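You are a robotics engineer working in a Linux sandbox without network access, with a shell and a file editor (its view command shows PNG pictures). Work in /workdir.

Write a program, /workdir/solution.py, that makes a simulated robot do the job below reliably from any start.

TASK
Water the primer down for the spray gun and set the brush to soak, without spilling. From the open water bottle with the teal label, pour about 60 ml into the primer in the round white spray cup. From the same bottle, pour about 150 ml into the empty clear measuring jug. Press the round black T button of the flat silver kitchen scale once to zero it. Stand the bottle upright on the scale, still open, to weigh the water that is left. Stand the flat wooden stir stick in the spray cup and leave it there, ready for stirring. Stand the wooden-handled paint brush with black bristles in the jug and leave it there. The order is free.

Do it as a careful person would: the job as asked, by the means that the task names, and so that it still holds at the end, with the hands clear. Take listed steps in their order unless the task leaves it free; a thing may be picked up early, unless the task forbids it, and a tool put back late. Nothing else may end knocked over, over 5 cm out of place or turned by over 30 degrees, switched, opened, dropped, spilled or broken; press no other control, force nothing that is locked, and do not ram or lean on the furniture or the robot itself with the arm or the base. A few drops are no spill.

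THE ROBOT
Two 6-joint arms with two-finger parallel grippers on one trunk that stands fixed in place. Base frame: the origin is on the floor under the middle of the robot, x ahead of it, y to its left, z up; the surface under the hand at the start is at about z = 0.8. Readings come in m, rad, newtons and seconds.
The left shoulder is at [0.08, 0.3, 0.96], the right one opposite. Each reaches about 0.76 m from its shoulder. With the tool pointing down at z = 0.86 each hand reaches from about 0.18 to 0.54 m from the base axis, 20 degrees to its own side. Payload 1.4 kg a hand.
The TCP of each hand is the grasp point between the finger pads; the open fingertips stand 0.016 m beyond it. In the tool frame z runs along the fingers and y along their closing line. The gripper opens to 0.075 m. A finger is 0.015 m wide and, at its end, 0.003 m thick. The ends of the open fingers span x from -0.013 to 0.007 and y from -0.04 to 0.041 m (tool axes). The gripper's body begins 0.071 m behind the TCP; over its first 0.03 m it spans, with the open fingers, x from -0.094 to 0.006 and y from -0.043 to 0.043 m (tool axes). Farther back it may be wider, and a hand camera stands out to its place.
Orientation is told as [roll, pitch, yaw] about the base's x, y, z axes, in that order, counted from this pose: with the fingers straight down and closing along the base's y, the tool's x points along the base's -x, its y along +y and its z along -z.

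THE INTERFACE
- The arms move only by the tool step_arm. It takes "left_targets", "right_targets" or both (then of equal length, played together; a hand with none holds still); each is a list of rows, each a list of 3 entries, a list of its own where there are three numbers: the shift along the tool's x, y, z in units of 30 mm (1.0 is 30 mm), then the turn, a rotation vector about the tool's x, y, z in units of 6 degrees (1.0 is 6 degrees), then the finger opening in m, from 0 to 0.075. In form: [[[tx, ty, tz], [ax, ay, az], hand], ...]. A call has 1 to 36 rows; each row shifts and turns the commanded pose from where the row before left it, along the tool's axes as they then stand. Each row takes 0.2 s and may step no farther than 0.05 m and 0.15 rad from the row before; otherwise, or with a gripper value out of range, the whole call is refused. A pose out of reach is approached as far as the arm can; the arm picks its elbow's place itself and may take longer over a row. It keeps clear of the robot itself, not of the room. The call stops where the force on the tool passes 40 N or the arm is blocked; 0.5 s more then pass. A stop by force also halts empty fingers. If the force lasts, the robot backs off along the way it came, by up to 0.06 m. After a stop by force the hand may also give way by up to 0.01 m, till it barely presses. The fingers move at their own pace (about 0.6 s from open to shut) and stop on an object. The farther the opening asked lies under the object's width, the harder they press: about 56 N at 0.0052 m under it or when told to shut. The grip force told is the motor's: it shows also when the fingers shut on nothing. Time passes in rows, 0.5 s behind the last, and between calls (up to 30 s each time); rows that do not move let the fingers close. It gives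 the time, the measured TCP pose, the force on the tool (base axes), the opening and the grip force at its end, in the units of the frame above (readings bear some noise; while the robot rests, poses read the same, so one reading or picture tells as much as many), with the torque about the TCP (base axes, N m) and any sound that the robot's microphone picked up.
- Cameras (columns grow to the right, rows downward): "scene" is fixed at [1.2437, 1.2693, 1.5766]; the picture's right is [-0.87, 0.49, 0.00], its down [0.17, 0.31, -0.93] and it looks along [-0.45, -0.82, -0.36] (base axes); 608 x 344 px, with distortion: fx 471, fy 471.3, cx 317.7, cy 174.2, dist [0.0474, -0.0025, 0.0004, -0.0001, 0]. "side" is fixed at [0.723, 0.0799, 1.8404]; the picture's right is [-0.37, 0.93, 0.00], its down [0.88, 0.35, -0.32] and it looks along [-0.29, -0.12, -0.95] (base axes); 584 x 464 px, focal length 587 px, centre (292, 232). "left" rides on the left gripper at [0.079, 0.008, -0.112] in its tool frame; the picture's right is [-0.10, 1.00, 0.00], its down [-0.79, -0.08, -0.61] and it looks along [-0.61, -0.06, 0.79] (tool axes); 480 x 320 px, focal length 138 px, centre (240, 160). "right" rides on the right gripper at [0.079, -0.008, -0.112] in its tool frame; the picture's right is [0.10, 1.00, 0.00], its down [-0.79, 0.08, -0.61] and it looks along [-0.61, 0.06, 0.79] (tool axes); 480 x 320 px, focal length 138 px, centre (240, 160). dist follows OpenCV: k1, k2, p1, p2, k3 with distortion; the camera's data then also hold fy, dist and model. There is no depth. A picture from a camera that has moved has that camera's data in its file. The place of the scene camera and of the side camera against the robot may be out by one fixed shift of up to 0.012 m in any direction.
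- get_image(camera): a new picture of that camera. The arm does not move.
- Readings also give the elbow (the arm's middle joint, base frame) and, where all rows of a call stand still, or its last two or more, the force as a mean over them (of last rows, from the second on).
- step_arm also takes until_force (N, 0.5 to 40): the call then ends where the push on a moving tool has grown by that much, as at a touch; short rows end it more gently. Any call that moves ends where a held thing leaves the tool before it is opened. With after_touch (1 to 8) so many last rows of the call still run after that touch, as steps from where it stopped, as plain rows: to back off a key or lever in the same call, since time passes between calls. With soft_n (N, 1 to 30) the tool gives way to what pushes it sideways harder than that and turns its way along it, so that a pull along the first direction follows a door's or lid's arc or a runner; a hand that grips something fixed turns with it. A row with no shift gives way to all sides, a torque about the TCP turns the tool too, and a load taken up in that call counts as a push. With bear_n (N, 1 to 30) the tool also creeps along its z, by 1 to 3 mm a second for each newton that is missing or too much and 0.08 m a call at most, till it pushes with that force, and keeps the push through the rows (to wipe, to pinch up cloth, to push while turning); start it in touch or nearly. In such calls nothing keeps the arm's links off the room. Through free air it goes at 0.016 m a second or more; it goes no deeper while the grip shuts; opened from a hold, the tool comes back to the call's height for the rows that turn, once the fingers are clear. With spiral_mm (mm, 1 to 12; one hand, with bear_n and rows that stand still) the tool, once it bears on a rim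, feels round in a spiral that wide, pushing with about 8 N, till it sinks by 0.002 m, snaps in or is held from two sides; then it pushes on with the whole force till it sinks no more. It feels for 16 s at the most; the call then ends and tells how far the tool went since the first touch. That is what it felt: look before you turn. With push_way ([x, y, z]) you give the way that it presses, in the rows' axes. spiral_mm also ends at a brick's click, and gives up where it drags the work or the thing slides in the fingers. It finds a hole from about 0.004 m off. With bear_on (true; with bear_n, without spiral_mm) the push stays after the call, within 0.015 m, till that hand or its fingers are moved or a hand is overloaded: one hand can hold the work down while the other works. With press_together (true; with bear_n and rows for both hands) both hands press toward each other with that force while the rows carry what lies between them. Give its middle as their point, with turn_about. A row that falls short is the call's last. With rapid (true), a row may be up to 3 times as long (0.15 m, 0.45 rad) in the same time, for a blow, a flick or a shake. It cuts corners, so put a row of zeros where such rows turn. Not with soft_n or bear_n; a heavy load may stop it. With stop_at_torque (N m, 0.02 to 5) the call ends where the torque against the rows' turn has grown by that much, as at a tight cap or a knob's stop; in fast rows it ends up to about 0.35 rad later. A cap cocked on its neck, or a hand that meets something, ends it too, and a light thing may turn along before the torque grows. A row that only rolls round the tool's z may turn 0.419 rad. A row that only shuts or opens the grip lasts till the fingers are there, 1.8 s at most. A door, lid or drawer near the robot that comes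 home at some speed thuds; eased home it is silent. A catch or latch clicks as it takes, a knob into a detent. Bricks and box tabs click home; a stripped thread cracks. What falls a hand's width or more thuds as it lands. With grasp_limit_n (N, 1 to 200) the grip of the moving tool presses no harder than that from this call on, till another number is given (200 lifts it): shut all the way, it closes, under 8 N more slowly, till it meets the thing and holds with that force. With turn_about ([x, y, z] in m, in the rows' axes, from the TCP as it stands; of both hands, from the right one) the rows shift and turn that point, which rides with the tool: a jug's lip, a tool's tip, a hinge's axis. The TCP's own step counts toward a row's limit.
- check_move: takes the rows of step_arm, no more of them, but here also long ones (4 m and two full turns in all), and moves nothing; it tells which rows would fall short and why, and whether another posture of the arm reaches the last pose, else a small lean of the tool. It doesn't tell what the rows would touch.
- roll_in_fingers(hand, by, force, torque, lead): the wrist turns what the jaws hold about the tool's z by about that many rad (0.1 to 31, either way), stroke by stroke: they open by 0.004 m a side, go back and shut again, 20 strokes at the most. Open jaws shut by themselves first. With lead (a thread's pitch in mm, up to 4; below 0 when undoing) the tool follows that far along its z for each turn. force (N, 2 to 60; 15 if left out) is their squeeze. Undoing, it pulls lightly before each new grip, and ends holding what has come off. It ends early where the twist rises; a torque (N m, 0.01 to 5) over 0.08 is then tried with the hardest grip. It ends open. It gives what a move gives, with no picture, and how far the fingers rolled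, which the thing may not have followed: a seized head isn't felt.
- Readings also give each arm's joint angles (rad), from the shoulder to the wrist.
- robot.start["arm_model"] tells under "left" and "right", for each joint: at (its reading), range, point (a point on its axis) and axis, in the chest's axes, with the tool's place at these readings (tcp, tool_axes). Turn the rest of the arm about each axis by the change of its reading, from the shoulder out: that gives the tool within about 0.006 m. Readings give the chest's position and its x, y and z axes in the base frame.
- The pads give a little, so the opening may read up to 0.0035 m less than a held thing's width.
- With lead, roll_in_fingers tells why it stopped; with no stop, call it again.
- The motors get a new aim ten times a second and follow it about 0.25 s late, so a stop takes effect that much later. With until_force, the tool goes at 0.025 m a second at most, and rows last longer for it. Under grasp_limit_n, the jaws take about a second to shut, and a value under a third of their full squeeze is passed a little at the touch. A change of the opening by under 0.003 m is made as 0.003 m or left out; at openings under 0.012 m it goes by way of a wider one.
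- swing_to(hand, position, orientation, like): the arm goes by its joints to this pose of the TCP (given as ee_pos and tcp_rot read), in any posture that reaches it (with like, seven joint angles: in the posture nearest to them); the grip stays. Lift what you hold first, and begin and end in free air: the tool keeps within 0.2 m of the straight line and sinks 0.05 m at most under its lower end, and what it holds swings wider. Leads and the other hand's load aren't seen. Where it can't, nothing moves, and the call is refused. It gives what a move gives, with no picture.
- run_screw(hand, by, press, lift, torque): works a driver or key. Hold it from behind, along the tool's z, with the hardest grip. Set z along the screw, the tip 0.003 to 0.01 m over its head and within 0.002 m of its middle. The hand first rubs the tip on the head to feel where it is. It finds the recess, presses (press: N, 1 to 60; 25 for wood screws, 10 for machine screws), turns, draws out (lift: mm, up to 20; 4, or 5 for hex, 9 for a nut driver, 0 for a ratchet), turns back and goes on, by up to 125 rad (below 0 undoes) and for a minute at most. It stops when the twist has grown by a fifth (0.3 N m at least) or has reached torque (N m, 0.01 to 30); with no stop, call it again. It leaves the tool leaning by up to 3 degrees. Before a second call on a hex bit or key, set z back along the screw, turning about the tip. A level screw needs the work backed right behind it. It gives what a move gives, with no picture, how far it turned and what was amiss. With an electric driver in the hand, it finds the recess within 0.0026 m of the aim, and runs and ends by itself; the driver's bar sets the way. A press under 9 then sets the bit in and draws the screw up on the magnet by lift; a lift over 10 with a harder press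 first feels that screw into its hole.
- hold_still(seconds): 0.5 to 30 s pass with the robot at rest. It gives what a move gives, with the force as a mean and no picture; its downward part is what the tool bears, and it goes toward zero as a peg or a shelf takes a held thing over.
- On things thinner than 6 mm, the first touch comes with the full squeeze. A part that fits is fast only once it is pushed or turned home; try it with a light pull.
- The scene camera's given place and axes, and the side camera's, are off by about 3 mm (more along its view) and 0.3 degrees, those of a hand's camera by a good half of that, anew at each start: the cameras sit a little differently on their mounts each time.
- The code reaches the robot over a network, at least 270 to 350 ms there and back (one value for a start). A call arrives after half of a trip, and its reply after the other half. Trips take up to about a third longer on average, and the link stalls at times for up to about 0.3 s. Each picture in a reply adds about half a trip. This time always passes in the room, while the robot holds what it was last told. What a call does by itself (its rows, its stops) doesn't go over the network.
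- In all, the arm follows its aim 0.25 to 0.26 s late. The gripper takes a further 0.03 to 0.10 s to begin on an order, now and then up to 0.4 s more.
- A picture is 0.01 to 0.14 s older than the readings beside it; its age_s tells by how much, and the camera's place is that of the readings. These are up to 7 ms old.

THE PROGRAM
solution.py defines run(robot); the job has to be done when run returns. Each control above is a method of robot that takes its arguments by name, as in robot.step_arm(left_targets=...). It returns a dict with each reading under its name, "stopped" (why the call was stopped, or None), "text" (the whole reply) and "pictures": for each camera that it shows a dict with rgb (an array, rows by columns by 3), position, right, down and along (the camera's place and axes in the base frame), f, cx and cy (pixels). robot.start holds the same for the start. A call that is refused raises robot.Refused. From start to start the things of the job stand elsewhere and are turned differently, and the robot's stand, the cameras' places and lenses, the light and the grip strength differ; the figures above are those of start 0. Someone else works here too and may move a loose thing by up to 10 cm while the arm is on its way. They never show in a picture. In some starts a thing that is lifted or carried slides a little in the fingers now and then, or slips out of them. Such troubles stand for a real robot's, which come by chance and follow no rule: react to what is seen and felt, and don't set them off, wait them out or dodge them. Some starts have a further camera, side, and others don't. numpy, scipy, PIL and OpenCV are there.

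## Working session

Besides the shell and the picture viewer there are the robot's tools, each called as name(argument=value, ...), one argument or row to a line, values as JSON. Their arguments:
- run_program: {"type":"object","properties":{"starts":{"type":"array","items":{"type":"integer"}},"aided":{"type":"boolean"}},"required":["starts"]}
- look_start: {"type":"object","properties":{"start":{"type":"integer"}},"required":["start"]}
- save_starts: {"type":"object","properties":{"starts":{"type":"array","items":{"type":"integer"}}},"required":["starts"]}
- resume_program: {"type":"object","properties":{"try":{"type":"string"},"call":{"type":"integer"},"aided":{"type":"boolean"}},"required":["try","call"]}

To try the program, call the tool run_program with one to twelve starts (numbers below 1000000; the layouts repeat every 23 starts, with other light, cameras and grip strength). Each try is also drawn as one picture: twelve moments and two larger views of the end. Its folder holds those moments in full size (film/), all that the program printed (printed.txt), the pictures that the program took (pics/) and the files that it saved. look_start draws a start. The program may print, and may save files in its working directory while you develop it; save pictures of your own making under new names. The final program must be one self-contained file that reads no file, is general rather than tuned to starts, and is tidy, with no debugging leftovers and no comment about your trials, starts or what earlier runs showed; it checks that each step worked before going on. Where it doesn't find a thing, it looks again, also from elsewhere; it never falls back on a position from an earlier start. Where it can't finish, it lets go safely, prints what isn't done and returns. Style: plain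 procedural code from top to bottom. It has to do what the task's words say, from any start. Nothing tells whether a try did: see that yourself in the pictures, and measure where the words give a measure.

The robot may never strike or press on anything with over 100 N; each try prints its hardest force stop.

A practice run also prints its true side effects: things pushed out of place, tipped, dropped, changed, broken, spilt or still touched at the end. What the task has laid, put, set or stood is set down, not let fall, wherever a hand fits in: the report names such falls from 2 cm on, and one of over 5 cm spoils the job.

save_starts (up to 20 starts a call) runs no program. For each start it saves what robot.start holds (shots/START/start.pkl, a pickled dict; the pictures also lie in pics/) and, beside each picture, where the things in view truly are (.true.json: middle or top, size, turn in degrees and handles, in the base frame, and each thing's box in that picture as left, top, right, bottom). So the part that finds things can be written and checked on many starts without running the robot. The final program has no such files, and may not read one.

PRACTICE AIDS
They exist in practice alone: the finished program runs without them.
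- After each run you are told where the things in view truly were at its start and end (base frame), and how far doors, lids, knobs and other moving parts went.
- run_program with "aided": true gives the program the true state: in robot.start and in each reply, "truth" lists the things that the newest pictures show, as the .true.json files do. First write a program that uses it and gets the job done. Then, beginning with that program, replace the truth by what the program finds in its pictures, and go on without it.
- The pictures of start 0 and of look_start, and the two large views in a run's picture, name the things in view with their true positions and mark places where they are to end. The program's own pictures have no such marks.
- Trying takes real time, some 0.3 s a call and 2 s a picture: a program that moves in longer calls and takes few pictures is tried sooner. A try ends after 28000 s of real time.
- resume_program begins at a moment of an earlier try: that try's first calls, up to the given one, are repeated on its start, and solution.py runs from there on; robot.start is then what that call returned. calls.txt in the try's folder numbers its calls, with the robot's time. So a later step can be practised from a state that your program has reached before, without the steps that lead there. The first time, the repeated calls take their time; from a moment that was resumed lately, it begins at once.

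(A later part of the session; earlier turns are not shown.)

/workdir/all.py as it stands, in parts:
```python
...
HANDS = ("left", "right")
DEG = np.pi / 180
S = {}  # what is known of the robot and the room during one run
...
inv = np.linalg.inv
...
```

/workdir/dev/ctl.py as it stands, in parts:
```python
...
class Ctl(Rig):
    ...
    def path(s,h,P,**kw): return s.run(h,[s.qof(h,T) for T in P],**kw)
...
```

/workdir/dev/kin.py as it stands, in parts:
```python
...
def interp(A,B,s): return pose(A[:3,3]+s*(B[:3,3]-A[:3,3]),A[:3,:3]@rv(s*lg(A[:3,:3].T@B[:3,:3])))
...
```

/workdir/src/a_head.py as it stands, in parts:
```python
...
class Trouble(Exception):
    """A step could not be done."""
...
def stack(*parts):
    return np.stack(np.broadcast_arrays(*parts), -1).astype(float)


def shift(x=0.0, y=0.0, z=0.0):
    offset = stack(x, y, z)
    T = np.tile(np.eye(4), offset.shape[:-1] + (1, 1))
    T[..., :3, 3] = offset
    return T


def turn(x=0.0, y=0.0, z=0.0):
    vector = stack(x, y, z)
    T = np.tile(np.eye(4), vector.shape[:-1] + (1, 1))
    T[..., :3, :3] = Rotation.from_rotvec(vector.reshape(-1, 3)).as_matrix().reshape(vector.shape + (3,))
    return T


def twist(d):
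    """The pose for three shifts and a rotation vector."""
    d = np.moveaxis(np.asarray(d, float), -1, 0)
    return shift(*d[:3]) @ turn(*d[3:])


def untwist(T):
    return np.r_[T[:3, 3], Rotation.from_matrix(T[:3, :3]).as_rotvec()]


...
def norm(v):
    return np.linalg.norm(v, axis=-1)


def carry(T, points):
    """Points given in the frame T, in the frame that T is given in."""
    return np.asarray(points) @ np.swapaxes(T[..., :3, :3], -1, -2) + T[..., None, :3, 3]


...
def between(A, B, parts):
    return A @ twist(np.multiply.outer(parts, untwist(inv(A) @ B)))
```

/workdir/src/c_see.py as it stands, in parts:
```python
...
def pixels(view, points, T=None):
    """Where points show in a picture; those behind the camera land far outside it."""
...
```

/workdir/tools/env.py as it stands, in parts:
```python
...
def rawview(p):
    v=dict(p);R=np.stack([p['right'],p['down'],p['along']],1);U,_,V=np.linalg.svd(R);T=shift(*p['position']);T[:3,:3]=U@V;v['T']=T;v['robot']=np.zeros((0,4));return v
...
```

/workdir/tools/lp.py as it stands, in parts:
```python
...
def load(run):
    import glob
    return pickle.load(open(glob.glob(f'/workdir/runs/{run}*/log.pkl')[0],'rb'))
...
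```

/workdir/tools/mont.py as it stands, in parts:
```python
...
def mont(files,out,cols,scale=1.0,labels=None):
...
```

```bash
cd /workdir && cat solution.py tools/env.py tools/p1.py tools/lp.py tools/mont.py; ls runs
```

```text
import sys,os; sys.path.insert(0,'/workdir/dev')
from ctl import *
def run(robot):
    g=Ctl(robot)
    try: main(g)
    finally: g.save()
def tb(g,tag):
    t=g.truth['water bottle'];g.say('      bottle',tag,t['centre'],t['tilt'],t.get('foot_top_z'),{k:v for k,v in t.items() if k not in('name','size','centre','tilt','foot_top_z')})
def main(g):
    g.calib()
    T=g.truth;b=np.array(T['water bottle']['centre']);pan=np.array(T['kitchen scale pan']['top']);cup=np.array(T['spray cup']['centre']);jug=np.array(T['measuring jug']['centre'])
    L,R='left','right'
    yaw=np.arctan2(b[1]-.3,b[0]-.06)-.25;pit=np.radians(15)
    H=along(pose([0,0,.095],aim(0,pit)),[0,0,.008]);g.com[L]=(np.linalg.inv(H)@[0,0,.065,1])[:3]
    G=pose([b[0],b[1],.8],Rz(yaw))@H
    for h in(L,R): g.lin(h,shift(g.want(h),[0,0,.08]));g.err(h,'up');g.sync(h);g.err(h,'sync')
    g.jnt(L,shift(along(G,[0,0,-.07]),[0,0,.12]));g.err(L)
    g.lin(L,along(G,[0,0,-.06]));g.err(L);g.pics('pre',L)
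    def take(G,W):
        g.lin(L,G,v=.015);g.err(L,'at');g.pics('at',L)
        g.hand(L,0,grasp_limit_n=12);g.err(L,'shut');g.pics('shut',L);tb(g,'shut')
        g.bear(L,W);g.err(L,'bear')
        g.lin(L,shift(G,[0,0,.07]),v=.015);g.err(L,'lift');g.pics('lift',L);tb(g,'lift')
    take(G,3.4)
    S=pose(pan,Rz(-.15))@H
    def weigh(tag):
        g.jnt(L,shift(S,[0,0,.05]));g.err(L,'over');g.pics('over',L);tb(g,'over')
        g.lin(L,shift(S,[0,0,-.002]),v=.01);g.err(L,'down');g.bear(L,0);g.err(L,'unload');g.pics('down',L);tb(g,'down')
        g.hand(L,.075);g.err(L,'open');g.pics('open',L,'side');tb(g,'open')
        g.lin(L,along(S,[0,0,-.07]))
        g.jnt(L,pose(pan+[-.11,0,.07],aim(0,1.1)));g.pics(tag,L)
    def regrasp(W):
        b=np.array(g.truth['water bottle']['centre']);S2=pose([b[0],b[1],pan[2]],Rz(-.15))@H
        g.jnt(L,along(S2,[0,0,-.07]));take(S2,W)
    weigh('w0');regrasp(3.4)
    def pour(c,rim,ths,back,Wend):
        hd=np.arctan2(c[1]-.3,c[0]-.06);c=c+Rz(hd)@np.array([0,back,0])
        def P(t):
            Rb=Rz(hd)@Rx(np.radians(t));zl=rim+np.interp(t,[0,30,50,70,90],[.15,.11,.06,.03,.02]);d=Rz(hd)@np.array([0,.06*max(0,1-t/50),0])
            return pose(np.array([c[0],c[1],zl])+d-Rb@np.array([0,-.011,.199]),Rb)@H
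        g.jnt(L,P(0));th0=0
        for th in ths:
            g.path(L,[P(t) for t in np.linspace(th0,th,int((th-th0)/(3 if th<55 else 1))+1)[1:]]);th0=th
            g.err(L,'tilt %d'%th);g.pics('t%d'%th,L,R,'scene');tb(g,th)
        g.note(g.r.hold_still(seconds=3),'hold');g.pics('end',L,R,'scene','side');tb(g,'end')
        g.path(L,[P(t) for t in np.linspace(th0,0,20)[1:]],load=Wend);g.err(L,'back')
    g.jnt(R,pose([cup[0]-.13,cup[1]-.1,.98],aim(.5,.9)));g.pics('obs',R)
    pour(cup,.919,[50,58,62,66,70,74],.012,2.9)
    weigh('w1');regrasp(2.9)
    g.jnt(R,pose([jug[0]-.16,jug[1]-.12,.98],aim(.5,.9)))
    pour(jug,.946,[50,70,74,78,82],.02,1.8)
    weigh('w2')
import sys,os,glob,pickle,json,time
sys.path[:0]=['/workdir/tools']
import numpy as np,cv2
from mont import mont
from summ import truth
from lp import load,pics
np.set_printoptions(linewidth=200,suppress=True,precision=3)
G={}
exec(compile(''.join(open(f).read() for f in sorted(glob.glob('/workdir/src/*.py'))),'/workdir/all.py','exec'),G)
open('/workdir/all.py','w').write(''.join(open(f).read() for f in sorted(glob.glob('/workdir/src/*.py'))))
globals().update({k:v for k,v in G.items() if not k.startswith('__') and k not in('load',)})
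def start(s): return pickle.load(open(f'/workdir/shots/{s}/start.pkl','rb'))
STARTS=sorted(int(x) for x in os.listdir('/workdir/shots'))
NAME={'bottle':'water bottle','cup':'spray cup','jug':'measuring jug','scale':'kitchen scale','stick':'stir stick','brush':'paint brush'}
def rawview(p):
    v=dict(p);R=np.stack([p['right'],p['down'],p['along']],1);U,_,V=np.linalg.svd(R);T=shift(*p['position']);T[:3,:3]=U@V;v['T']=T;v['robot']=np.zeros((0,4));return v
def tpose(t,n):
    T=shift(t['centre'][0],t['centre'][1],t['foot_top_z'][0])@turn(z=t['yaw']*DEG)
    if n=='jug': T=T@shift(x=-.0135)
    return T
def draw(v,items,k=3,size=70,c=None):
    im=cv2.resize(v['rgb'][...,::-1],None,fx=k,fy=k,interpolation=cv2.INTER_CUBIC)
    for n,T in items:
        P=carry(T,outline(n,(inv(T)@v['T'])[:3,3])[:,:3]);uv=pixels(v,P);hid=hidden(v,P)
        for (x,y),h in zip(uv,hid): cv2.circle(im,(int((x+.5)*k),int((y+.5)*k)),1,(255,0,255) if h else (0,0,255),-1)
    if size is None: return im
    c=((uv.min(0)+uv.max(0))/2 if c is None else c)*k
    return cv2.getRectSubPix(im,(2*size*k,2*size*k),(float(c[0]),float(c[1])))
from env import *
R={}
for s in STARTS[:int(sys.argv[1])]:
    d=start(s);T=truth(s);V=[rawview(d['pictures'][c]) for c in('side','scene')];o=f'{s:3d}';t0=time.time()
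    for n in NAME:
        F=[fit(V[:1],n,c,on_bench(n,.005)) for c in candidates(V[0],n,3)];k=int(np.argmax([f[1] for f in F]));P,q,w=F[k];tp=tpose(T[NAME[n]],n)
        e=(P[:2,3]-tp[:2,3])*1e3;a=(heading(P)-heading(tp)+np.pi)%(2*np.pi)-np.pi
        sec=max([f[1] for f in F if norm(f[0][:2,3]-P[:2,3])>.02]+[0])
        o+=f' |{n[:3]}{k} {e[0]:3.0f} {e[1]:3.0f} '+('' if n in ROUND else f'{a/DEG:.0f}d ')+f'{q:.2f}/{sec:.2f}';R[s,n]=P
    print(o,round(time.time()-t0))
pickle.dump(R,open('/workdir/v/p1.pkl','wb'))
import pickle,sys,cv2,numpy as np
sys.path.insert(0,'/workdir/tools');from mont import mont
def load(run):
    import glob
    return pickle.load(open(glob.glob(f'/workdir/runs/{run}*/log.pkl')[0],'rb'))
def pics(log): return [(i,r['tag'],c,p) for i,r in enumerate(log) for c,p in r.get('pictures',{}).items()]
if __name__=='__main__':
    P=pics(load(sys.argv[1]));sel=sys.argv[4:]
    if not sel: print([(i,t,c) for i,t,c,p in P]);sys.exit()
    Q=[x for s in sel for x in P if s in(str(x[0]),x[1]+':'+x[2],':'+x[2])]
    mont([x[3]['rgb'][...,::-1].copy() for x in Q],'/workdir/v/a.png',int(sys.argv[2]),float(sys.argv[3]),[f'{x[0]} {x[1]}' for x in Q])
import cv2,numpy as np,sys
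def mont(files,out,cols,scale=1.0,labels=None):
    ims=[cv2.imread(f) if isinstance(f,str) else f for f in files]
    ims=[cv2.resize(i,None,fx=scale,fy=scale,interpolation=cv2.INTER_CUBIC if scale>1 else cv2.INTER_AREA) for i in ims]
    h=max(i.shape[0] for i in ims);w=max(i.shape[1] for i in ims)
    rows=(len(ims)+cols-1)//cols
    M=np.zeros((rows*h,cols*w,3),np.uint8)
    for k,i in enumerate(ims):
        M[k//cols*h:k//cols*h+i.shape[0],k%cols*w:k%cols*w+i.shape[1]]=i
        if labels: cv2.putText(M,str(labels[k]),(k%cols*w+4,k//cols*h+18),0,0.6,(0,255,255),2)
    cv2.imwrite(out,M)
if __name__=='__main__':
    mont(sys.argv[4:],sys.argv[1],int(sys.argv[2]),float(sys.argv[3]),[f.split('/')[-1][:-4] if 'shots' not in f else f.split('/')[1] for f in sys.argv[4:]])
003_start0
006_start3
007_start3
008_start1
008_start116
008_start24
008_start47
008_start70
008_start93
009_start11
```

View /workdir/start0/pics/000_scene.png

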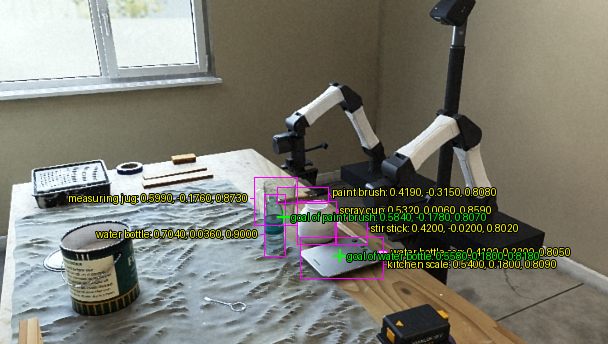

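View /workdir/start0/pics/000_side.png

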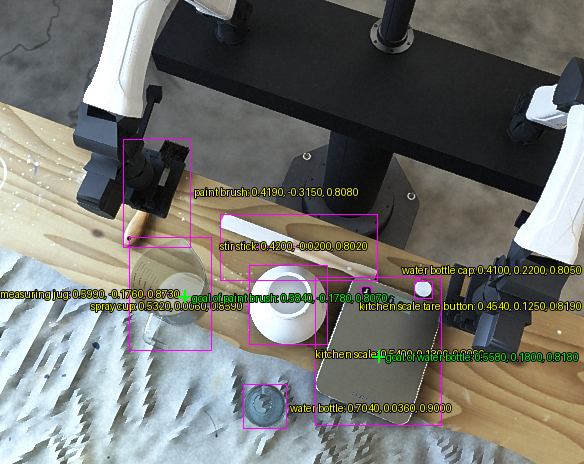

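```bash
cd /workdir && cat tools/summ.py; ls runs/009_start11 runs/009_start11/film; cat runs/009_start11/out.txt | cut -c1-220; python tools/lp.py 009; cat shots/3/pics/*side.true.json | head -c 2500
```

```text
import pickle,json,glob,numpy as np,sys,os
def truth(s):
    T={}
    for f in glob.glob(f'/workdir/shots/{s}/pics/*.true.json'):
        for t in json.load(open(f))['things']:
            T.setdefault(t['name'],t)
    return T
if __name__=='__main__':
  ss=sorted(int(x) for x in os.listdir('shots'))
  for s in ss:
    T=truth(s); d=pickle.load(open(f'shots/{s}/start.pkl','rb'))
    o=f'{s:3d} '
    for n in ['water bottle','spray cup','measuring jug','kitchen scale','stir stick','paint brush','water bottle cap']:
        t=T.get(n)
        o+= ('%s(%.2f %5.2f %4d) '%(n.split()[-1][:3],t['centre'][0],t['centre'][1],t['yaw'])) if t else n+'? '
    print(o, 'z%.3f'%T['spray cup']['foot_top_z'][0], list(d['pictures'])[3:], [n for n in T if n not in ['water bottle','spray cup','measuring jug','kitchen scale','stir stick','paint brush','water bottle cap','kitchen scale pan','kitchen scale tare button']])
  for n in T:
    print(n,{tuple(truth(s)[n].get('size',[])) for s in ss if n in truth(s)})
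  for s in ss:
    d=pickle.load(open(f'shots/{s}/start.pkl','rb'))
    print(s,d['left_ee_pos'],d['chest position'],[(c,p['position'].round(2).tolist(),p['rgb'].shape[:2],p['f']) for c,p in d['pictures'].items() if c in('scene','side')], d['pictures']['left']['f'])
runs/009_start11:
calls.txt
film
film.png
log.pkl
out.txt
pics
printed.txt
solution.py

runs/009_start11/film:
00_0s.png
01_17s.png
02_34s.png
03_52s.png
04_69s.png
05_80s.png
06_97s.png
07_113s.png
08_136s.png
09_151s.png
10_162s.png
11_187s.png
up t 3.0 mm [-1.1 -0.1  0. ] deg [0.  0.4 0. ] dq [ 0  2 -2  7  0  0] fs [ 0.  -0.9 -1.   1.  -0.  -0. ] op 0.075 0.1
sync t 4.1 mm [-1.1 -0.2  0.4] deg [0.  0.3 0. ] dq [-1  0 -1  6  0 -1] fs [ 0.  -0.9 -1.   1.  -0.  -0. ] op 0.075 0.0
up t 6.0 mm [-2.5 -1.   1.8] deg [ 0.   0.3 -0.1] dq [-3 -4  0 10  0 -1] fs [ 0. -1. -1.  1.  0.  0.] op 0.075 0.0
sync t 7.1 mm [-2.  -0.3  1.9] deg [0.  0.2 0. ] dq [-1 -4 -1  9  0 -1] fs [ 0. -1. -1.  1.  0.  0.] op 0.075 0.1
 t 12.1 mm [-1.3  0.4 -3.4] deg [0.1 0.5 0.1] dq [ 0 -1  7  3  2  1] fs [-1.  1.  1. -1. -1.  1.] op 0.075 0.1
 t 14.6 mm [-0.7  0.7 -0.6] deg [0.2 0.1 0.1] dq [ 0 -2  3  1  2  3] fs [-1.   1.   1.  -1.   1.   0.3] op 0.075 0.1
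at t 17.1 mm [-0.8  1.6 -1.5] deg [-0.1 -0.  -0.1] dq [ 4  0  8 -8 -6  0] fs [-1.  1. -1.  1.  1. -1.] op 0.075 0.2
shut t 20.3 mm [-1.3  0.2 -2.1] deg [-0.1  0.4  0. ] dq [ 1 -1  5  2 -1 -3] fs [-1.  1. -1.  1.  1. -1.] op 0.0544 11.6
      bottle shut [0.728, 0.218, 0.9] 0 [0.8, 1.0] {'yaw': -3.0}
bear t 22.8 mm [-0.4  0.9  0.6] deg [-0.   0.1  0.2] dq [ 1 -3  3  1  2 -1] fs [-1.  1. -1.  1.  1. -1.] op 0.0544 11.5
lift t 25.1 mm [-1.   0.6 -5.8] deg [-0.1  0.7  0.2] dq [ 0  4  6  1  2 -3] fs [-1. -1. -1.  1.  1. -1.] op 0.0544 11.4
      bottle lift [0.728, 0.218, 0.963] 1 [0.863, 1.063] {'yaw': -3.0}
over t 28.5 mm [-1.3  1.4 -2. ] deg [-0.1  0.2 -0.1] dq [ 5  0  6 -2 -7  1] fs [ 1. -1.  1. -1.  1. -1.] op 0.0544 11.2
      bottle over [0.558, 0.28, 0.967] 0 [0.868, 1.067] {'yaw': 9.0}
down t 31.6 mm [-0.8  2.7 -0.4] deg [ 0.  -0.1  0.4] dq [ 4 -1  6 -6  3  0] fs [ 1.  1.  1. -1.  1. -1.] op 0.0544 11.1
unload t 33.7 mm [-1.6  3.  -2.4] deg [-0.2  0.1  0.6] dq [  4   2  10 -11   5  -4] fs [ 1.  1.  1. -1.  1. -1.] op 0.0544 11.6
      bottle down [0.559, 0.282, 0.918] 0 [0.818, 1.017] {'yaw': 10.0}
open t 36.3 mm [-1.2  2.2 -2. ] deg [-0.2 -0.   0.4] dq [  3   3   9 -13   3  -4] fs [ 1.  1.  1. -1.  1. -1.] op 0.075 0.0
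      bottle open [0.559, 0.282, 0.917] 0 [0.818, 1.017] {'yaw': 10.0}
at t 49.3 mm [-2.2  1.4 -6. ] deg [0.1 0.8 0. ] dq [ 3  7  6  3 -2  3] fs [-1.  1. -1.  1.  1. -1.] op 0.075 0.0
shut t 51.8 mm [-1.8 -0.1 -5.5] deg [-0.1  0.7  0.2] dq [-2  8  6 -3  5 -4] fs [-1.  1. -1.  1.  1. -1.] op 0.0561 7.3
      bottle shut [0.559, 0.283, 0.918] 0 [0.818, 1.017] {'yaw': 10.0}
bear t 54.4 mm [-0.3  0.3 -3.9] deg [-0.2  0.5  0.2] dq [ 0  8 -1  2  3 -4] fs [-1.  1. -1.  1.  1. -1.] op 0.0548 9.7
lift t 56.8 mm [-0.5  0.2 -2. ] deg [-0.1  0.5  0.3] dq [-2  1  0  7  7 -3] fs [-1. -1. -1.  1.  1. -1.] op 0.0548 9.9
      bottle lift [0.56, 0.283, 0.989] 0 [0.889, 1.088] {'yaw': 10.0}
tilt 50 t 68.0 mm [-1.4  1.1  1.2] deg [ 0.2  0.1 -0.1] dq [ 1 -9  7  4 -2  2] fs [-1.  1.  1. -1.  1.  1.] op 0.0549 10.4
      bottle 50 [0.596, 0.161, 0.926] 51 [0.832, 1.02] {'yaw': -13.0}
tilt 58 t 71.9 mm [0.6 0.2 8.9] deg [-0.7 -1.6  0.1] dq [  1  -8   4 -26   0  -2] fs [-0.2  1.   1.  -1.   1.   1. ] op 0.0548 10.0
      bottle 58 [0.601, 0.164, 0.933] 59 [0.847, 1.019] {'yaw': -15.0}
tilt 62 t 75.2 mm [ 0.7 -1.6 12.8] deg [-0.9 -2.2 -0.2] dq [ -2 -12   3 -33  -1  -2] fs [-0.  1.  1. -1.  1.  1.] op 0.0548 10.0
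      bottle 62 [0.602, 0.166, 0.938] 63 [0.856, 1.019] {'yaw': -17.0}
tilt 66 t 78.4 mm [ 1.2 -0.9 17.9] deg [-1.5 -3.2  0.1] dq [ -1 -14   2 -49   2  -6] fs [ 0.2  1.   1.  -1.   1.   1. ] op 0.0548 9.4
      bottle 66 [0.603, 0.168, 0.943] 67 [0.866, 1.02] {'yaw': -18.0}
tilt 70 t 81.5 mm [ 1.1 -0.4 22.2] deg [-2.  -3.8 -0.1] dq [  1 -21   3 -55  -2 -11] fs [ 0.2  1.   1.  -1.   1.   1. ] op 0.0548 9.2
      bottle 70 [0.604, 0.169, 0.948] 71 [0.876, 1.02] {'yaw': -19.0}
tilt 74 t 84.6 mm [ 0.8 -0.9 22.9] deg [-2.1 -3.8 -0.4] dq [  2 -22   3 -54  -9 -12] fs [ 0.2  1.   1.  -1.   1.   1. ] op 0.0548 10.0
      bottle 74 [0.604, 0.169, 0.953] 75 [0.887, 1.019] {'yaw': -21.0}
      bottle end [0.604, 0.169, 0.953] 75 [0.887, 1.019] {'yaw': -21.0}
back t 96.7 mm [-0.1  2.7 -5.6] deg [0.7 0.7 0.6] dq [ 0  6  1  8 12  6] fs [ 1. -1. -1.  1. -1. -1.] op 0.0548 10.1
over t 98.9 mm [-2.2 -0.2 -6.4] deg [0.2 1.  0.3] dq [-3  5  6  7  8  1] fs [ 1. -1.  1. -1.  1. -1.] op 0.0548 9.4
      bottle over [0.557, 0.278, 0.964] 1 [0.864, 1.065] {'yaw': 10.0}
down t 101.9 mm [-1.6  2.8 -2.4] deg [0.1 0.2 0.5] dq [ 4  1  8 -5  5  0] fs [ 1.  1.  1. -1.  1. -1.] op 0.0548 10.2
unload t 103.9 mm [-1.7  2.5 -3.1] deg [0.  0.2 0.6] dq [ 2  3  9 -9  8 -2] fs [ 1.  1.  1. -1.  1. -1.] op 0.0548 9.9
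      bottle down [0.558, 0.281, 0.918] 0 [0.818, 1.017] {'yaw': 10.0}
open t 106.6 mm [-1.9  1.9 -3. ] deg [-0.1  0.1  0.5] dq [  2   3  11 -12   6  -3] fs [ 1.  1.  1. -1.  1. -1.] op 0.0748 0.0
      bottle open [0.558, 0.282, 0.917] 0 [0.818, 1.017] {'yaw': 10.0}
at t 119.5 mm [-1.6  0.9 -6.4] deg [0.1 0.7 0.1] dq [ 1 11  5 -2  0  1] fs [-1.  1. -1.  1.  1. -1.] op 0.0748 0.0
shut t 122.4 mm [-0.   0.1 -5.2] deg [0.  0.6 0.2] dq [-1 12 -2  1  4 -1] fs [-1.  1. -1.  1.  1. -1.] op 0.0548 9.8
      bottle shut [0.558, 0.283, 0.918] 0 [0.818, 1.017] {'yaw': 10.0}
bear t 125.0 mm [ 0.4 -0.3 -3.9] deg [0.1 0.5 0.2] dq [-3 10 -4  3  6 -1] fs [-1.  1. -1.  1.  1. -1.] op 0.0548 10.6
lift t 127.5 mm [-2.5  0.1 -6. ] deg [0.1 1.  0.4] dq [-3  2  8  8 10 -1] fs [-1. -1. -1.  1.  1. -1.] op 0.0548 10.5
      bottle lift [0.556, 0.283, 0.984] 1 [0.884, 1.084] {'yaw': 10.0}
tilt 50 t 139.7 mm [-0.2 -5.2 26.5] deg [-2.1 -3.1  0.3] dq [-10 -24  -7 -34  15  -1] fs [-1.  1.  1. -1.  1.  1.] op 0.0548 10.3
      bottle 50 [0.628, -0.043, 0.975] 51 [0.881, 1.07] {'yaw': -28.0}
tilt 70 t 146.0 mm [ 1.1 -1.7 30.9] deg [-3.6 -3.7  0.1] dq [ -2 -25  -6 -55   4 -15] fs [-0.  1.  1. -1.  1.  1.] op 0.0546 9.6
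      bottle 70 [0.639, -0.029, 0.981] 71 [0.909, 1.053] {'yaw': -34.0}
tilt 74 t 149.2 mm [ 0.3 -3.  30.5] deg [-3.4 -3.7 -0.2] dq [ -3 -24  -7 -54   0 -13] fs [-0.1  1.   1.  -1.   1.   1. ] op 0.0546 9.4
      bottle 74 [0.639, -0.029, 0.985] 75 [0.919, 1.051] {'yaw': -36.0}
tilt 78 t 152.3 mm [ 0.1 -2.8 30.8] deg [-3.3 -3.8 -0.2] dq [ -3 -22  -9 -54  -1  -9] fs [-0.2  1.   1.  -1.   1.   1. ] op 0.0546 9.8
      bottle 78 [0.639, -0.029, 0.99] 79 [0.931, 1.05] {'yaw': -38.0}
tilt 82 t 155.4 mm [-0.8 -2.3 30.3] deg [-2.8 -3.8 -0.1] dq [ -4 -24  -7 -52   3  -3] fs [-0.3  1.   1.  -1.   1.   1. ] op 0.0546 9.7
      bottle 82 [0.639, -0.028, 0.994] 83 [0.942, 1.047] {'yaw': -39.0}
      bottle end [0.639, -0.028, 0.994] 83 [0.942, 1.047] {'yaw': -39.0}
back t 167.4 mm [ 0.9  6.9 -7.4] deg [1.  1.  0.3] dq [10  2  5 18 -3  8] fs [ 1. -1. -1.  1. -1. -1.] op 0.0548 9.8
over t 171.9 mm [ -3.3   1.7 -12.6] deg [0.1 2.1 0.4] dq [ 1 13  5 19  6 -1] fs [ 1. -1.  1. -1.  1. -1.] op 0.0546 9.5
      bottle over [0.553, 0.281, 0.956] 9 [0.852, 1.061] {'yaw': 9.0}
down t 174.8 mm [0.3 1.4 0.9] deg [-0.  -0.2  0.2] dq [ 3 -1  0 -3  1 -1] fs [ 1.  1.  1. -1.  1. -1.] op 0.0546 9.8
unload t 176.9 mm [-0.   0.8  0.5] deg [-0.1 -0.3  0.3] dq [  1   1   4 -11   3  -2] fs [ 1.  1.  1. -1.  1. -1.] op 0.0546 10.0
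      bottle down [0.558, 0.28, 0.92] 7 [0.817, 1.023] {'yaw': 8.0}
open t 179.5 mm [ 0.1 -0.1  0.8] deg [-0.1 -0.5  0.1] dq [ -1   1   5 -14   3  -2] fs [ 1.  1.  1. -1.  1. -1.] op 0.0745 0.1
      bottle open [0.576, 0.282, 0.917] 0 [0.818, 1.017] {'yaw': 8.0}
[(0, 'start', 'scene'), (0, 'start', 'right'), (0, 'start', 'left'), (0, 'start', 'side'), (7, 'pre', 'left'), (9, 'at', 'left'), (11, 'shut', 'left'), (14, 'lift', 'left'), (16, 'over', 'left'), (19, 'down', 'left'), (21, 'open', 'left'), (22, 'open', 'side'), (25, 'w0', 'left'), (28, 'at', 'left'), (30, 'shut', 'left'), (33, 'lift', 'left'), (35, 'obs', 'right'), (38, 't50', 'left'), (39, 't50', 'right'), (40, 't50', 'scene'), (42, 't58', 'left'), (43, 't58', 'right'), (44, 't58', 'scene'), (46, 't62', 'left'), (47, 't62', 'right'), (48, 't62', 'scene'), (50, 't66', 'left'), (51, 't66', 'right'), (52, 't66', 'scene'), (54, 't70', 'left'), (55, 't70', 'right'), (56, 't70', 'scene'), (58, 't74', 'left'), (59, 't74', 'right'), (60, 't74', 'scene'), (62, 'end', 'left'), (63, 'end', 'right'), (64, 'end', 'scene'), (65, 'end', 'side'), (68, 'over', 'left'), (71, 'down', 'left'), (73, 'open', 'left'), (74, 'open', 'side'), (77, 'w1', 'left'), (80, 'at', 'left'), (82, 'shut', 'left'), (85, 'lift', 'left'), (89, 't50', 'left'), (90, 't50', 'right'), (91, 't50', 'scene'), (93, 't70', 'left'), (94, 't70', 'right'), (95, 't70', 'scene'), (97, 't74', 'left'), (98, 't74', 'right'), (99, 't74', 'scene'), (101, 't78', 'left'), (102, 't78', 'right'), (103, 't78', 'scene'), (105, 't82', 'left'), (106, 't82', 'right'), (107, 't82', 'scene'), (109, 'end', 'left'), (110, 'end', 'right'), (111, 'end', 'scene'), (112, 'end', 'side'), (115, 'over', 'left'), (118, 'down', 'left'), (120, 'open', 'left'), (121, 'open', 'side'), (124, 'w2',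 'left')]
{"time_s": 0.0, "things": [{"name": "kitchen scale tare button", "centre": [0.404, 0.175, 0.819], "handles": [[0.404, 0.175, 0.82]], "moves": "slides", "axis": [0.0, 0.0, -1.0], "now": -0.0, "shut_open": [0.0, 0.002], "box": [360, 225, 369, 234]}, {"name": "water bottle", "centre": [0.697, 0.063, 0.9], "size": [0.062, 0.062, 0.199], "yaw": 111.0, "tilt": 0, "foot_top_z": [0.8, 0.999], "box": [312, 368, 352, 410]}, {"name": "spray cup", "centre": [0.543, 0.034, 0.86], "size": [0.131, 0.131, 0.119], "yaw": -18.0, "tilt": 0, "foot_top_z": [0.8, 0.92], "box": [269, 270, 339, 341]}, {"name": "measuring jug", "centre": [0.568, -0.154, 0.873], "size": [0.173, 0.12, 0.145], "yaw": 2.0, "tilt": 0, "foot_top_z": [0.8, 0.946], "handles": [[0.649, -0.152, 0.881]], "box": [161, 278, 235, 379]}, {"name": "kitchen scale pan", "top": [0.508, 0.23, 0.818], "size": [0.146, 0.14], "yaw": -90.0}, {"name": "stir stick", "centre": [0.37, 0.03, 0.802], "size": [0.305, 0.028, 0.004], "yaw": -90.0, "tilt": 0, "foot_top_z": [0.8, 0.803], "box": [217, 208, 365, 238]}, {"name": "paint brush", "centre": [0.369, -0.265, 0.808], "size": [0.22, 0.051, 0.017], "yaw": -180.0, "tilt": 0, "foot_top_z": [0.8, 0.817], "handles": [[0.433, -0.265, 0.808]], "box": [130, 185, 160, 294]}, {"name": "water bottle cap", "centre": [0.36, 0.27, 0.805], "size": [0.03, 0.03, 0.01], "yaw": -90.0, "tilt": 0, "foot_top_z": [0.8, 0.81], "box": [398, 198, 408, 213]}, {"name": "kitchen scale", "centre": [0.49, 0.23, 0.809], "size": [0.17, 0.22, 0.018], "yaw": -90.0, "tilt": 0, "foot_top_z": [0.8, 0.818], "box": [349, 212, 448, 328]}]}
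```

```bash
cd /workdir && python tools/lp.py 009 3 1.0 7 11 19 25 58 59 105 106 107; cat runs/009_start11/printed.txt | head -40; head -20 runs/009_start11/calls.txt
```

```text
1 3.0 s step_arm
2 4.1 s swing_to
3 6.0 s step_arm
4 7.1 s swing_to
5 12.1 s step_arm
6 14.6 s step_arm
7 14.9 s get_image
8 17.1 s step_arm
9 17.5 s get_image
10 20.3 s step_arm
11 20.6 s get_image
12 22.8 s step_arm
13 25.1 s step_arm
14 25.5 s get_image
15 28.5 s step_arm
16 28.9 s get_image
17 31.6 s step_arm
18 33.7 s step_arm
19 34.1 s get_image
20 36.3 s step_arm
```

View /workdir/v/a.png

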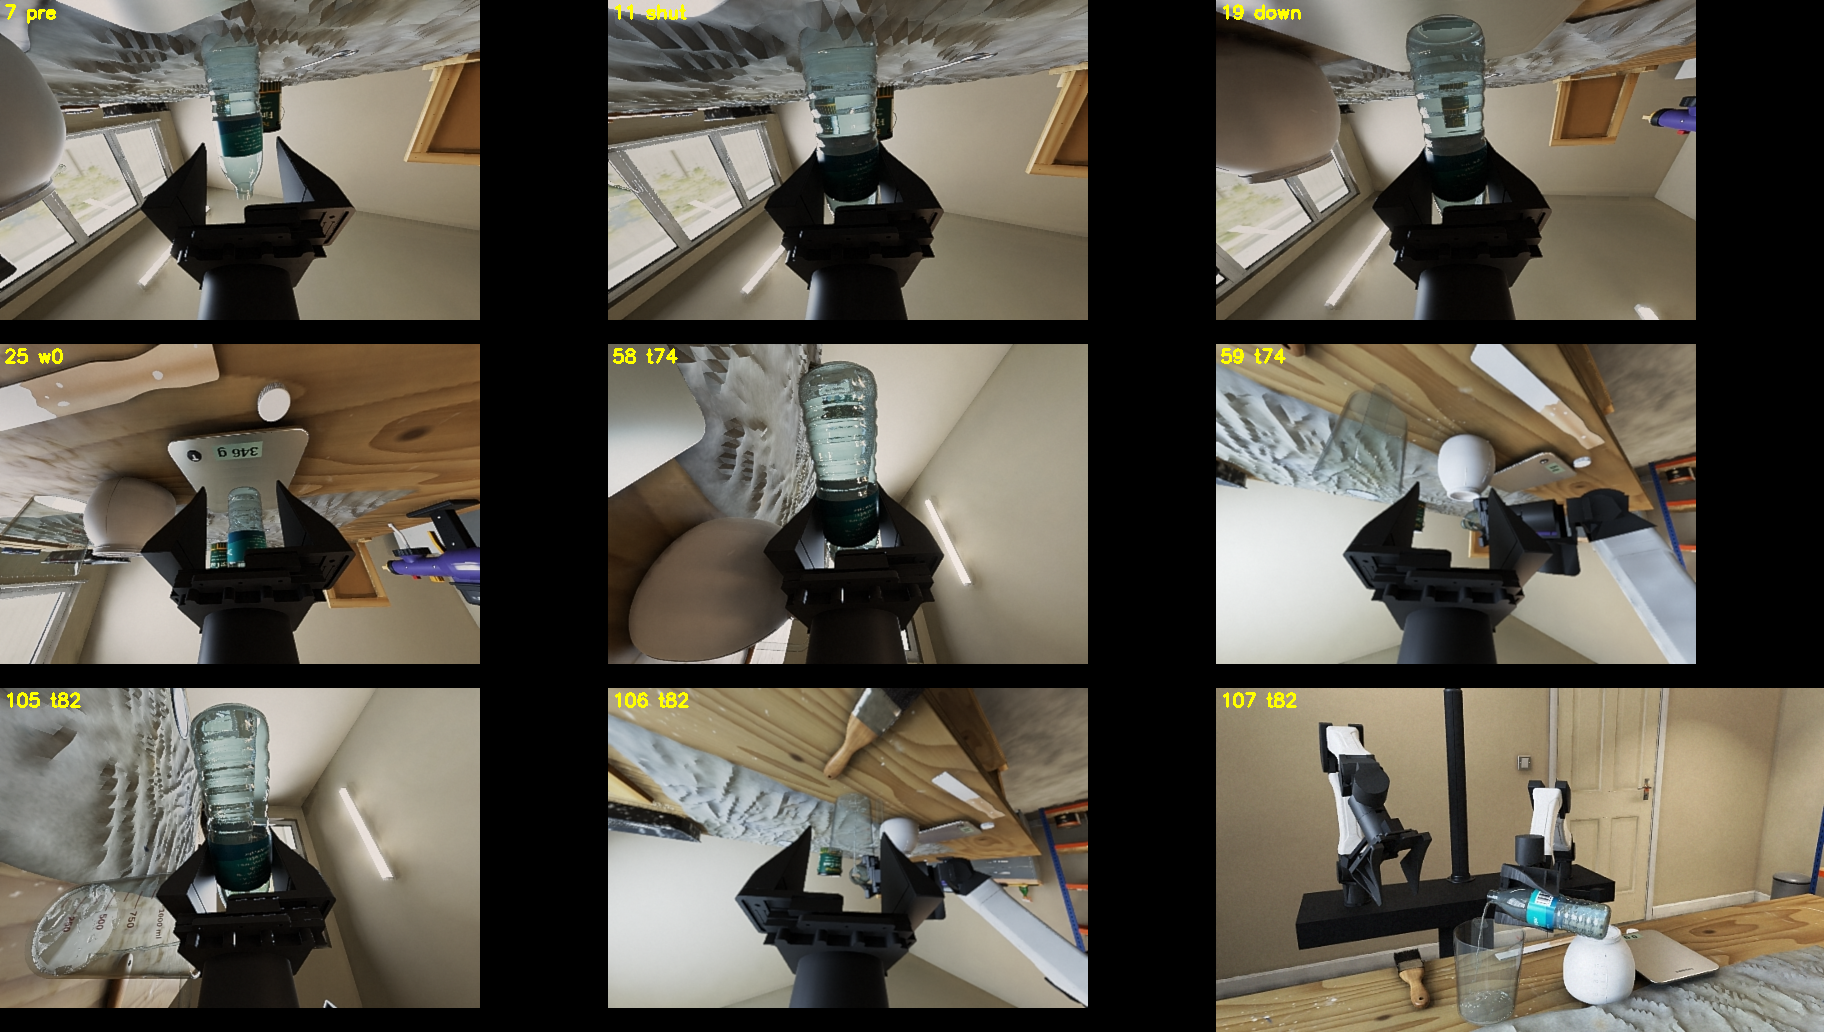

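```bash
cd /workdir && cat > src/b_arm.py <<'EOF'


# ---------------------------------------------------------------- the arms

SHOULDER = {"left": (.06, .3, .96), "right": (.06, -.3, .96)}
OFFSET, UPPER, FORE, WRIST, CROOK = .02, .264, .2522, .0738, .2402
HUB = np.array([-.0427, 0, -.167])  # where the last two axes cross, in the tool's frame
LOW = np.array([-2.5, -1.536, .24, -1.536, -1.536, -2.059])
HIGH = np.array([2.5, 2.059, 3.054, 1.536, 1.536, 2.059])
STIFFNESS = np.array([80, 78, 85, 10, 10, 10])  # N m per rad
FRICTION = np.array([4, 13, 10, 12, 6, 5]) / 1000  # how far each joint trails its command
DOWN = np.diag([-1.0, 1, -1, 1])
WIDE, TIP = .075, .016


def links(hand, q):
    """The frames of upper arm, forearm, wrist and tool at these joint angles."""
    pan, lift, elbow, bend, side, roll = np.moveaxis(q, -1, 0)
    upper = shift(*SHOULDER[hand]) @ turn(z=pan) @ shift(x=OFFSET) @ turn(y=lift)
    fore = upper @ shift(z=UPPER) @ turn(y=elbow - CROOK)
    wrist = fore @ shift(z=FORE) @ turn(y=bend + CROOK)
    return upper, fore, wrist, wrist @ shift(z=WRIST) @ turn(x=-side) @ turn(z=roll) @ shift(*-HUB)


def solve(hand, T):
    """The joint angles for a tool pose; beyond reach the elbow's falls below its range."""
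    hub = T[..., :3, 3] + T[..., :3, :3] @ HUB - SHOULDER[hand]
    pan = np.arctan2(hub[..., 1], hub[..., 0])
    axes = turn(z=-pan) @ T
    slope = (np.arctan2(axes[..., 0, 2], axes[..., 2, 2]) + 1) % (2 * np.pi) - 1
    axes = turn(y=-slope) @ axes
    out = np.hypot(hub[..., 0], hub[..., 1]) - OFFSET - WRIST * np.sin(slope)
    up = hub[..., 2] - WRIST * np.cos(slope)
    cosine = (out ** 2 + up ** 2 - UPPER ** 2 - FORE ** 2) / (2 * UPPER * FORE)
    elbow = np.arccos(np.clip(cosine, -1, 1))
    lift = np.arctan2(out, up) - np.arctan2(FORE * np.sin(elbow), UPPER + FORE * np.cos(elbow))
    return stack(pan, lift, elbow + CROOK - np.maximum(cosine - 1, 0), slope - lift - elbow - CROOK,
                 np.arctan2(axes[..., 1, 2], axes[..., 2, 2]), np.arctan2(-axes[..., 0, 1], axes[..., 0, 0]))


def reading(hand):
    T = shift(*S["last"][hand + "_ee_pos"])
    T[:3, :3] = Rotation.from_euler("xyz", S["last"][hand + "_tcp_rot"]).as_matrix()
    return T @ DOWN


def tool(hand, q=None):
    """Where the tool really is, now or at the angles q: the motors' pose, set right by the cameras."""
    return S[hand]["offset"] @ (reading(hand) if q is None else links(hand, q)[-1]) @ S[hand]["skew"]


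def target(hand):
    return tool(hand, S[hand]["q"])


def angles(hand, T):
    return solve(hand, inv(S[hand]["offset"]) @ T @ inv(S[hand]["skew"]))


def opening(hand):
    return S["last"][hand + "_opening"]


def beads(start, end, radius, count):
    """A row of spheres, each as x, y, z and radius."""
    return np.c_[np.linspace(start, end, count), np.full(count, radius)]


def placed(T, spheres):
    centres = carry(T, spheres[:, :3])
    return np.concatenate([centres, np.broadcast_to(spheres[:, 3:], centres.shape[:-1] + (1,))], -1)


def gripper(gap):
    """Spheres that fill the fingers, their rack, the motor and the camera."""
    parts = [beads((-.043, 0, -.1), (-.043, 0, -.17), .031, 3), beads((0, 0, -.12), (.07, 0, -.12), .013, 4),
             beads((.084, -.008, -.12), (.084, .008, -.12), .018, 2)]
    for side in (-1, 0, 1):
        parts.append(beads((-.08, .03 * side, -.072), (-.008, .03 * side, -.072), .017, 4))
    for part, count in ((.04, 3), (.2, 4), (.4, 4), (.62, 4), (.88, 4)):
        radius, z = .003 + .011 * part, TIP - .071 * part
        for y in np.array([-1, 1]) * (gap / 2 + radius):
            parts.append(beads((-.012 - .088 * part + radius, y, z), (.008 - radius, y, z), radius, count))
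    return np.vstack(parts)


def body(hand, T, gap):
    """Spheres that fill an arm whose tool is at T."""
    upper, fore, wrist, _ = links(hand, solve(hand, T))
    return np.concatenate([
        placed(upper, beads((0, 0, 0), (0, 0, UPPER), .04, 6)),
        placed(fore, beads((-.055, 0, .02), (0, 0, FORE), .04, 6)),
        placed(wrist, beads((0, 0, WRIST), (-.07, 0, WRIST), .04, 3)),
        placed(T, gripper(gap))], -2)


def lead(hand, q):
    """How far the command has to be ahead of the joints, for their friction and the load's sag."""
    arm = S[hand]
    centre = arm["skew"] @ arm["grip"] @ (0, 0, .07, 1)
    heights = links(hand, q + 1e-4 * np.eye(7)[:, :6])[-1][:, 2] @ centre
    return arm["way"] * FRICTION + (heights[:6] - heights[6]) / 1e-4 * arm["load"] / STIFFNESS


def adopt(hand):
    """Take the arm's command to be where it stands."""
    arm = S[hand]
    arm["q"] = solve(hand, reading(hand))
    arm["command"] = links(hand, arm["q"] + lead(hand, arm["q"]))[-1]


def follow(hand, path, gap=None, load=None, **options):
    """Play joint angles, one row each, while the load borne changes evenly to the one given."""
    arm, rows = S[hand], []
    if (path < LOW - .02).any() or (path > HIGH + .02).any():
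        raise Trouble("the arm cannot reach there")
    arm["gap"] = arm["gap"] if gap is None else gap
    loads = np.linspace(arm["load"], arm["load"] if load is None else load, len(path) + 1)[1:]
    for q, arm["load"] in zip(path, loads):
        arm["way"] = np.clip(arm["way"] + np.clip((q - arm["q"]) / .003, -.7, .7), -1, 1)
        arm["q"] = q
        step = untwist(inv(arm["command"]) @ links(hand, np.clip(q + lead(hand, q), LOW + .003, HIGH - .003))[-1])
        count = int(max(norm(step[:3]) / .048, norm(step[3:]) / .145)) + 1
        step /= count
        arm["command"] = arm["command"] @ np.linalg.matrix_power(twist(step), count)
        rows += count * [[(step[:3] / .03).tolist(), (step[3:] / (6 * DEG)).tolist(), float(arm["gap"])]]
    for first in range(0, len(rows), 36):
        S["last"] = S["robot"].step_arm(**{hand + "_targets": rows[first:first + 36]}, **options)
        if S["last"]["stopped"]:
            adopt(hand)
            raise Trouble("the arm was stopped: " + S["last"]["stopped"])


def paced(hand, path, speed):
    """Rows along a path of joint angles, easing in and out; speed is in metres per row."""
    steps = np.diff(links(hand, path)[-1], axis=0)
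    run = np.r_[0, np.cumsum(np.maximum(norm(steps[:, :3, 3]), .3 * norm(steps[:, :3, :3]).max(1)) + 1e-9)]
    part = np.linspace(0, 1, int(1.5 * run[-1] / speed) + 4)[1:]
    return stack(*(np.interp(run[-1] * part ** 2 * (3 - 2 * part), run, joint) for joint in path.T))


def glide(hand, goal, speed=.015, **options):
    """Move the tool in a straight line."""
    line = between(target(hand), goal, np.linspace(0, 1, 20))
    follow(hand, paced(hand, angles(hand, line), speed), **options)


def stay(hand, rows, **options):
    follow(hand, np.tile(S[hand]["q"], (rows, 1)), **options)
EOF
cat > tools/o1.py <<'EOF'
from env import *
sys.path.insert(0,'/workdir/dev');import kin
rng=np.random.default_rng(0)
q=rng.uniform(LOW+.3,HIGH-.3,(5,6));q[:,1]=.5;q[:,3]*=.5
T=links('left',q)[-1];print(np.abs(solve('left',T)-q).max(),np.abs(kin.fk('left',q[0])-T[0]).max())
log=load('009');ims=[]
for i in (65,112,107,59,25,7):
    r=log[i];c,p=list(r['pictures'].items())[0];v=rawview(p);S['last']=r['read']
    im=cv2.resize(v['rgb'][...,::-1],None,fx=1.3,fy=1.3)
    for h in HANDS:
        B=body(h,reading(h),opening(h));uv=pixels(v,B[:,:3]);z=(B[:,:3]-v['T'][:3,3])@v['T'][:3,2]
        for (x,y),r_,zz in zip(uv,B[:,3],z):
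            if zz>.03: cv2.circle(im,(int(x*1.3),int(y*1.3)),int(r_*v['f']/zz*1.3),(0,0,255),1)
    ims.append(im)
mont(ims,'v/a.png',2)
EOF
python tools/o1.py
```

```text
3.1086244689504383e-15 2.220446049250313e-16
```

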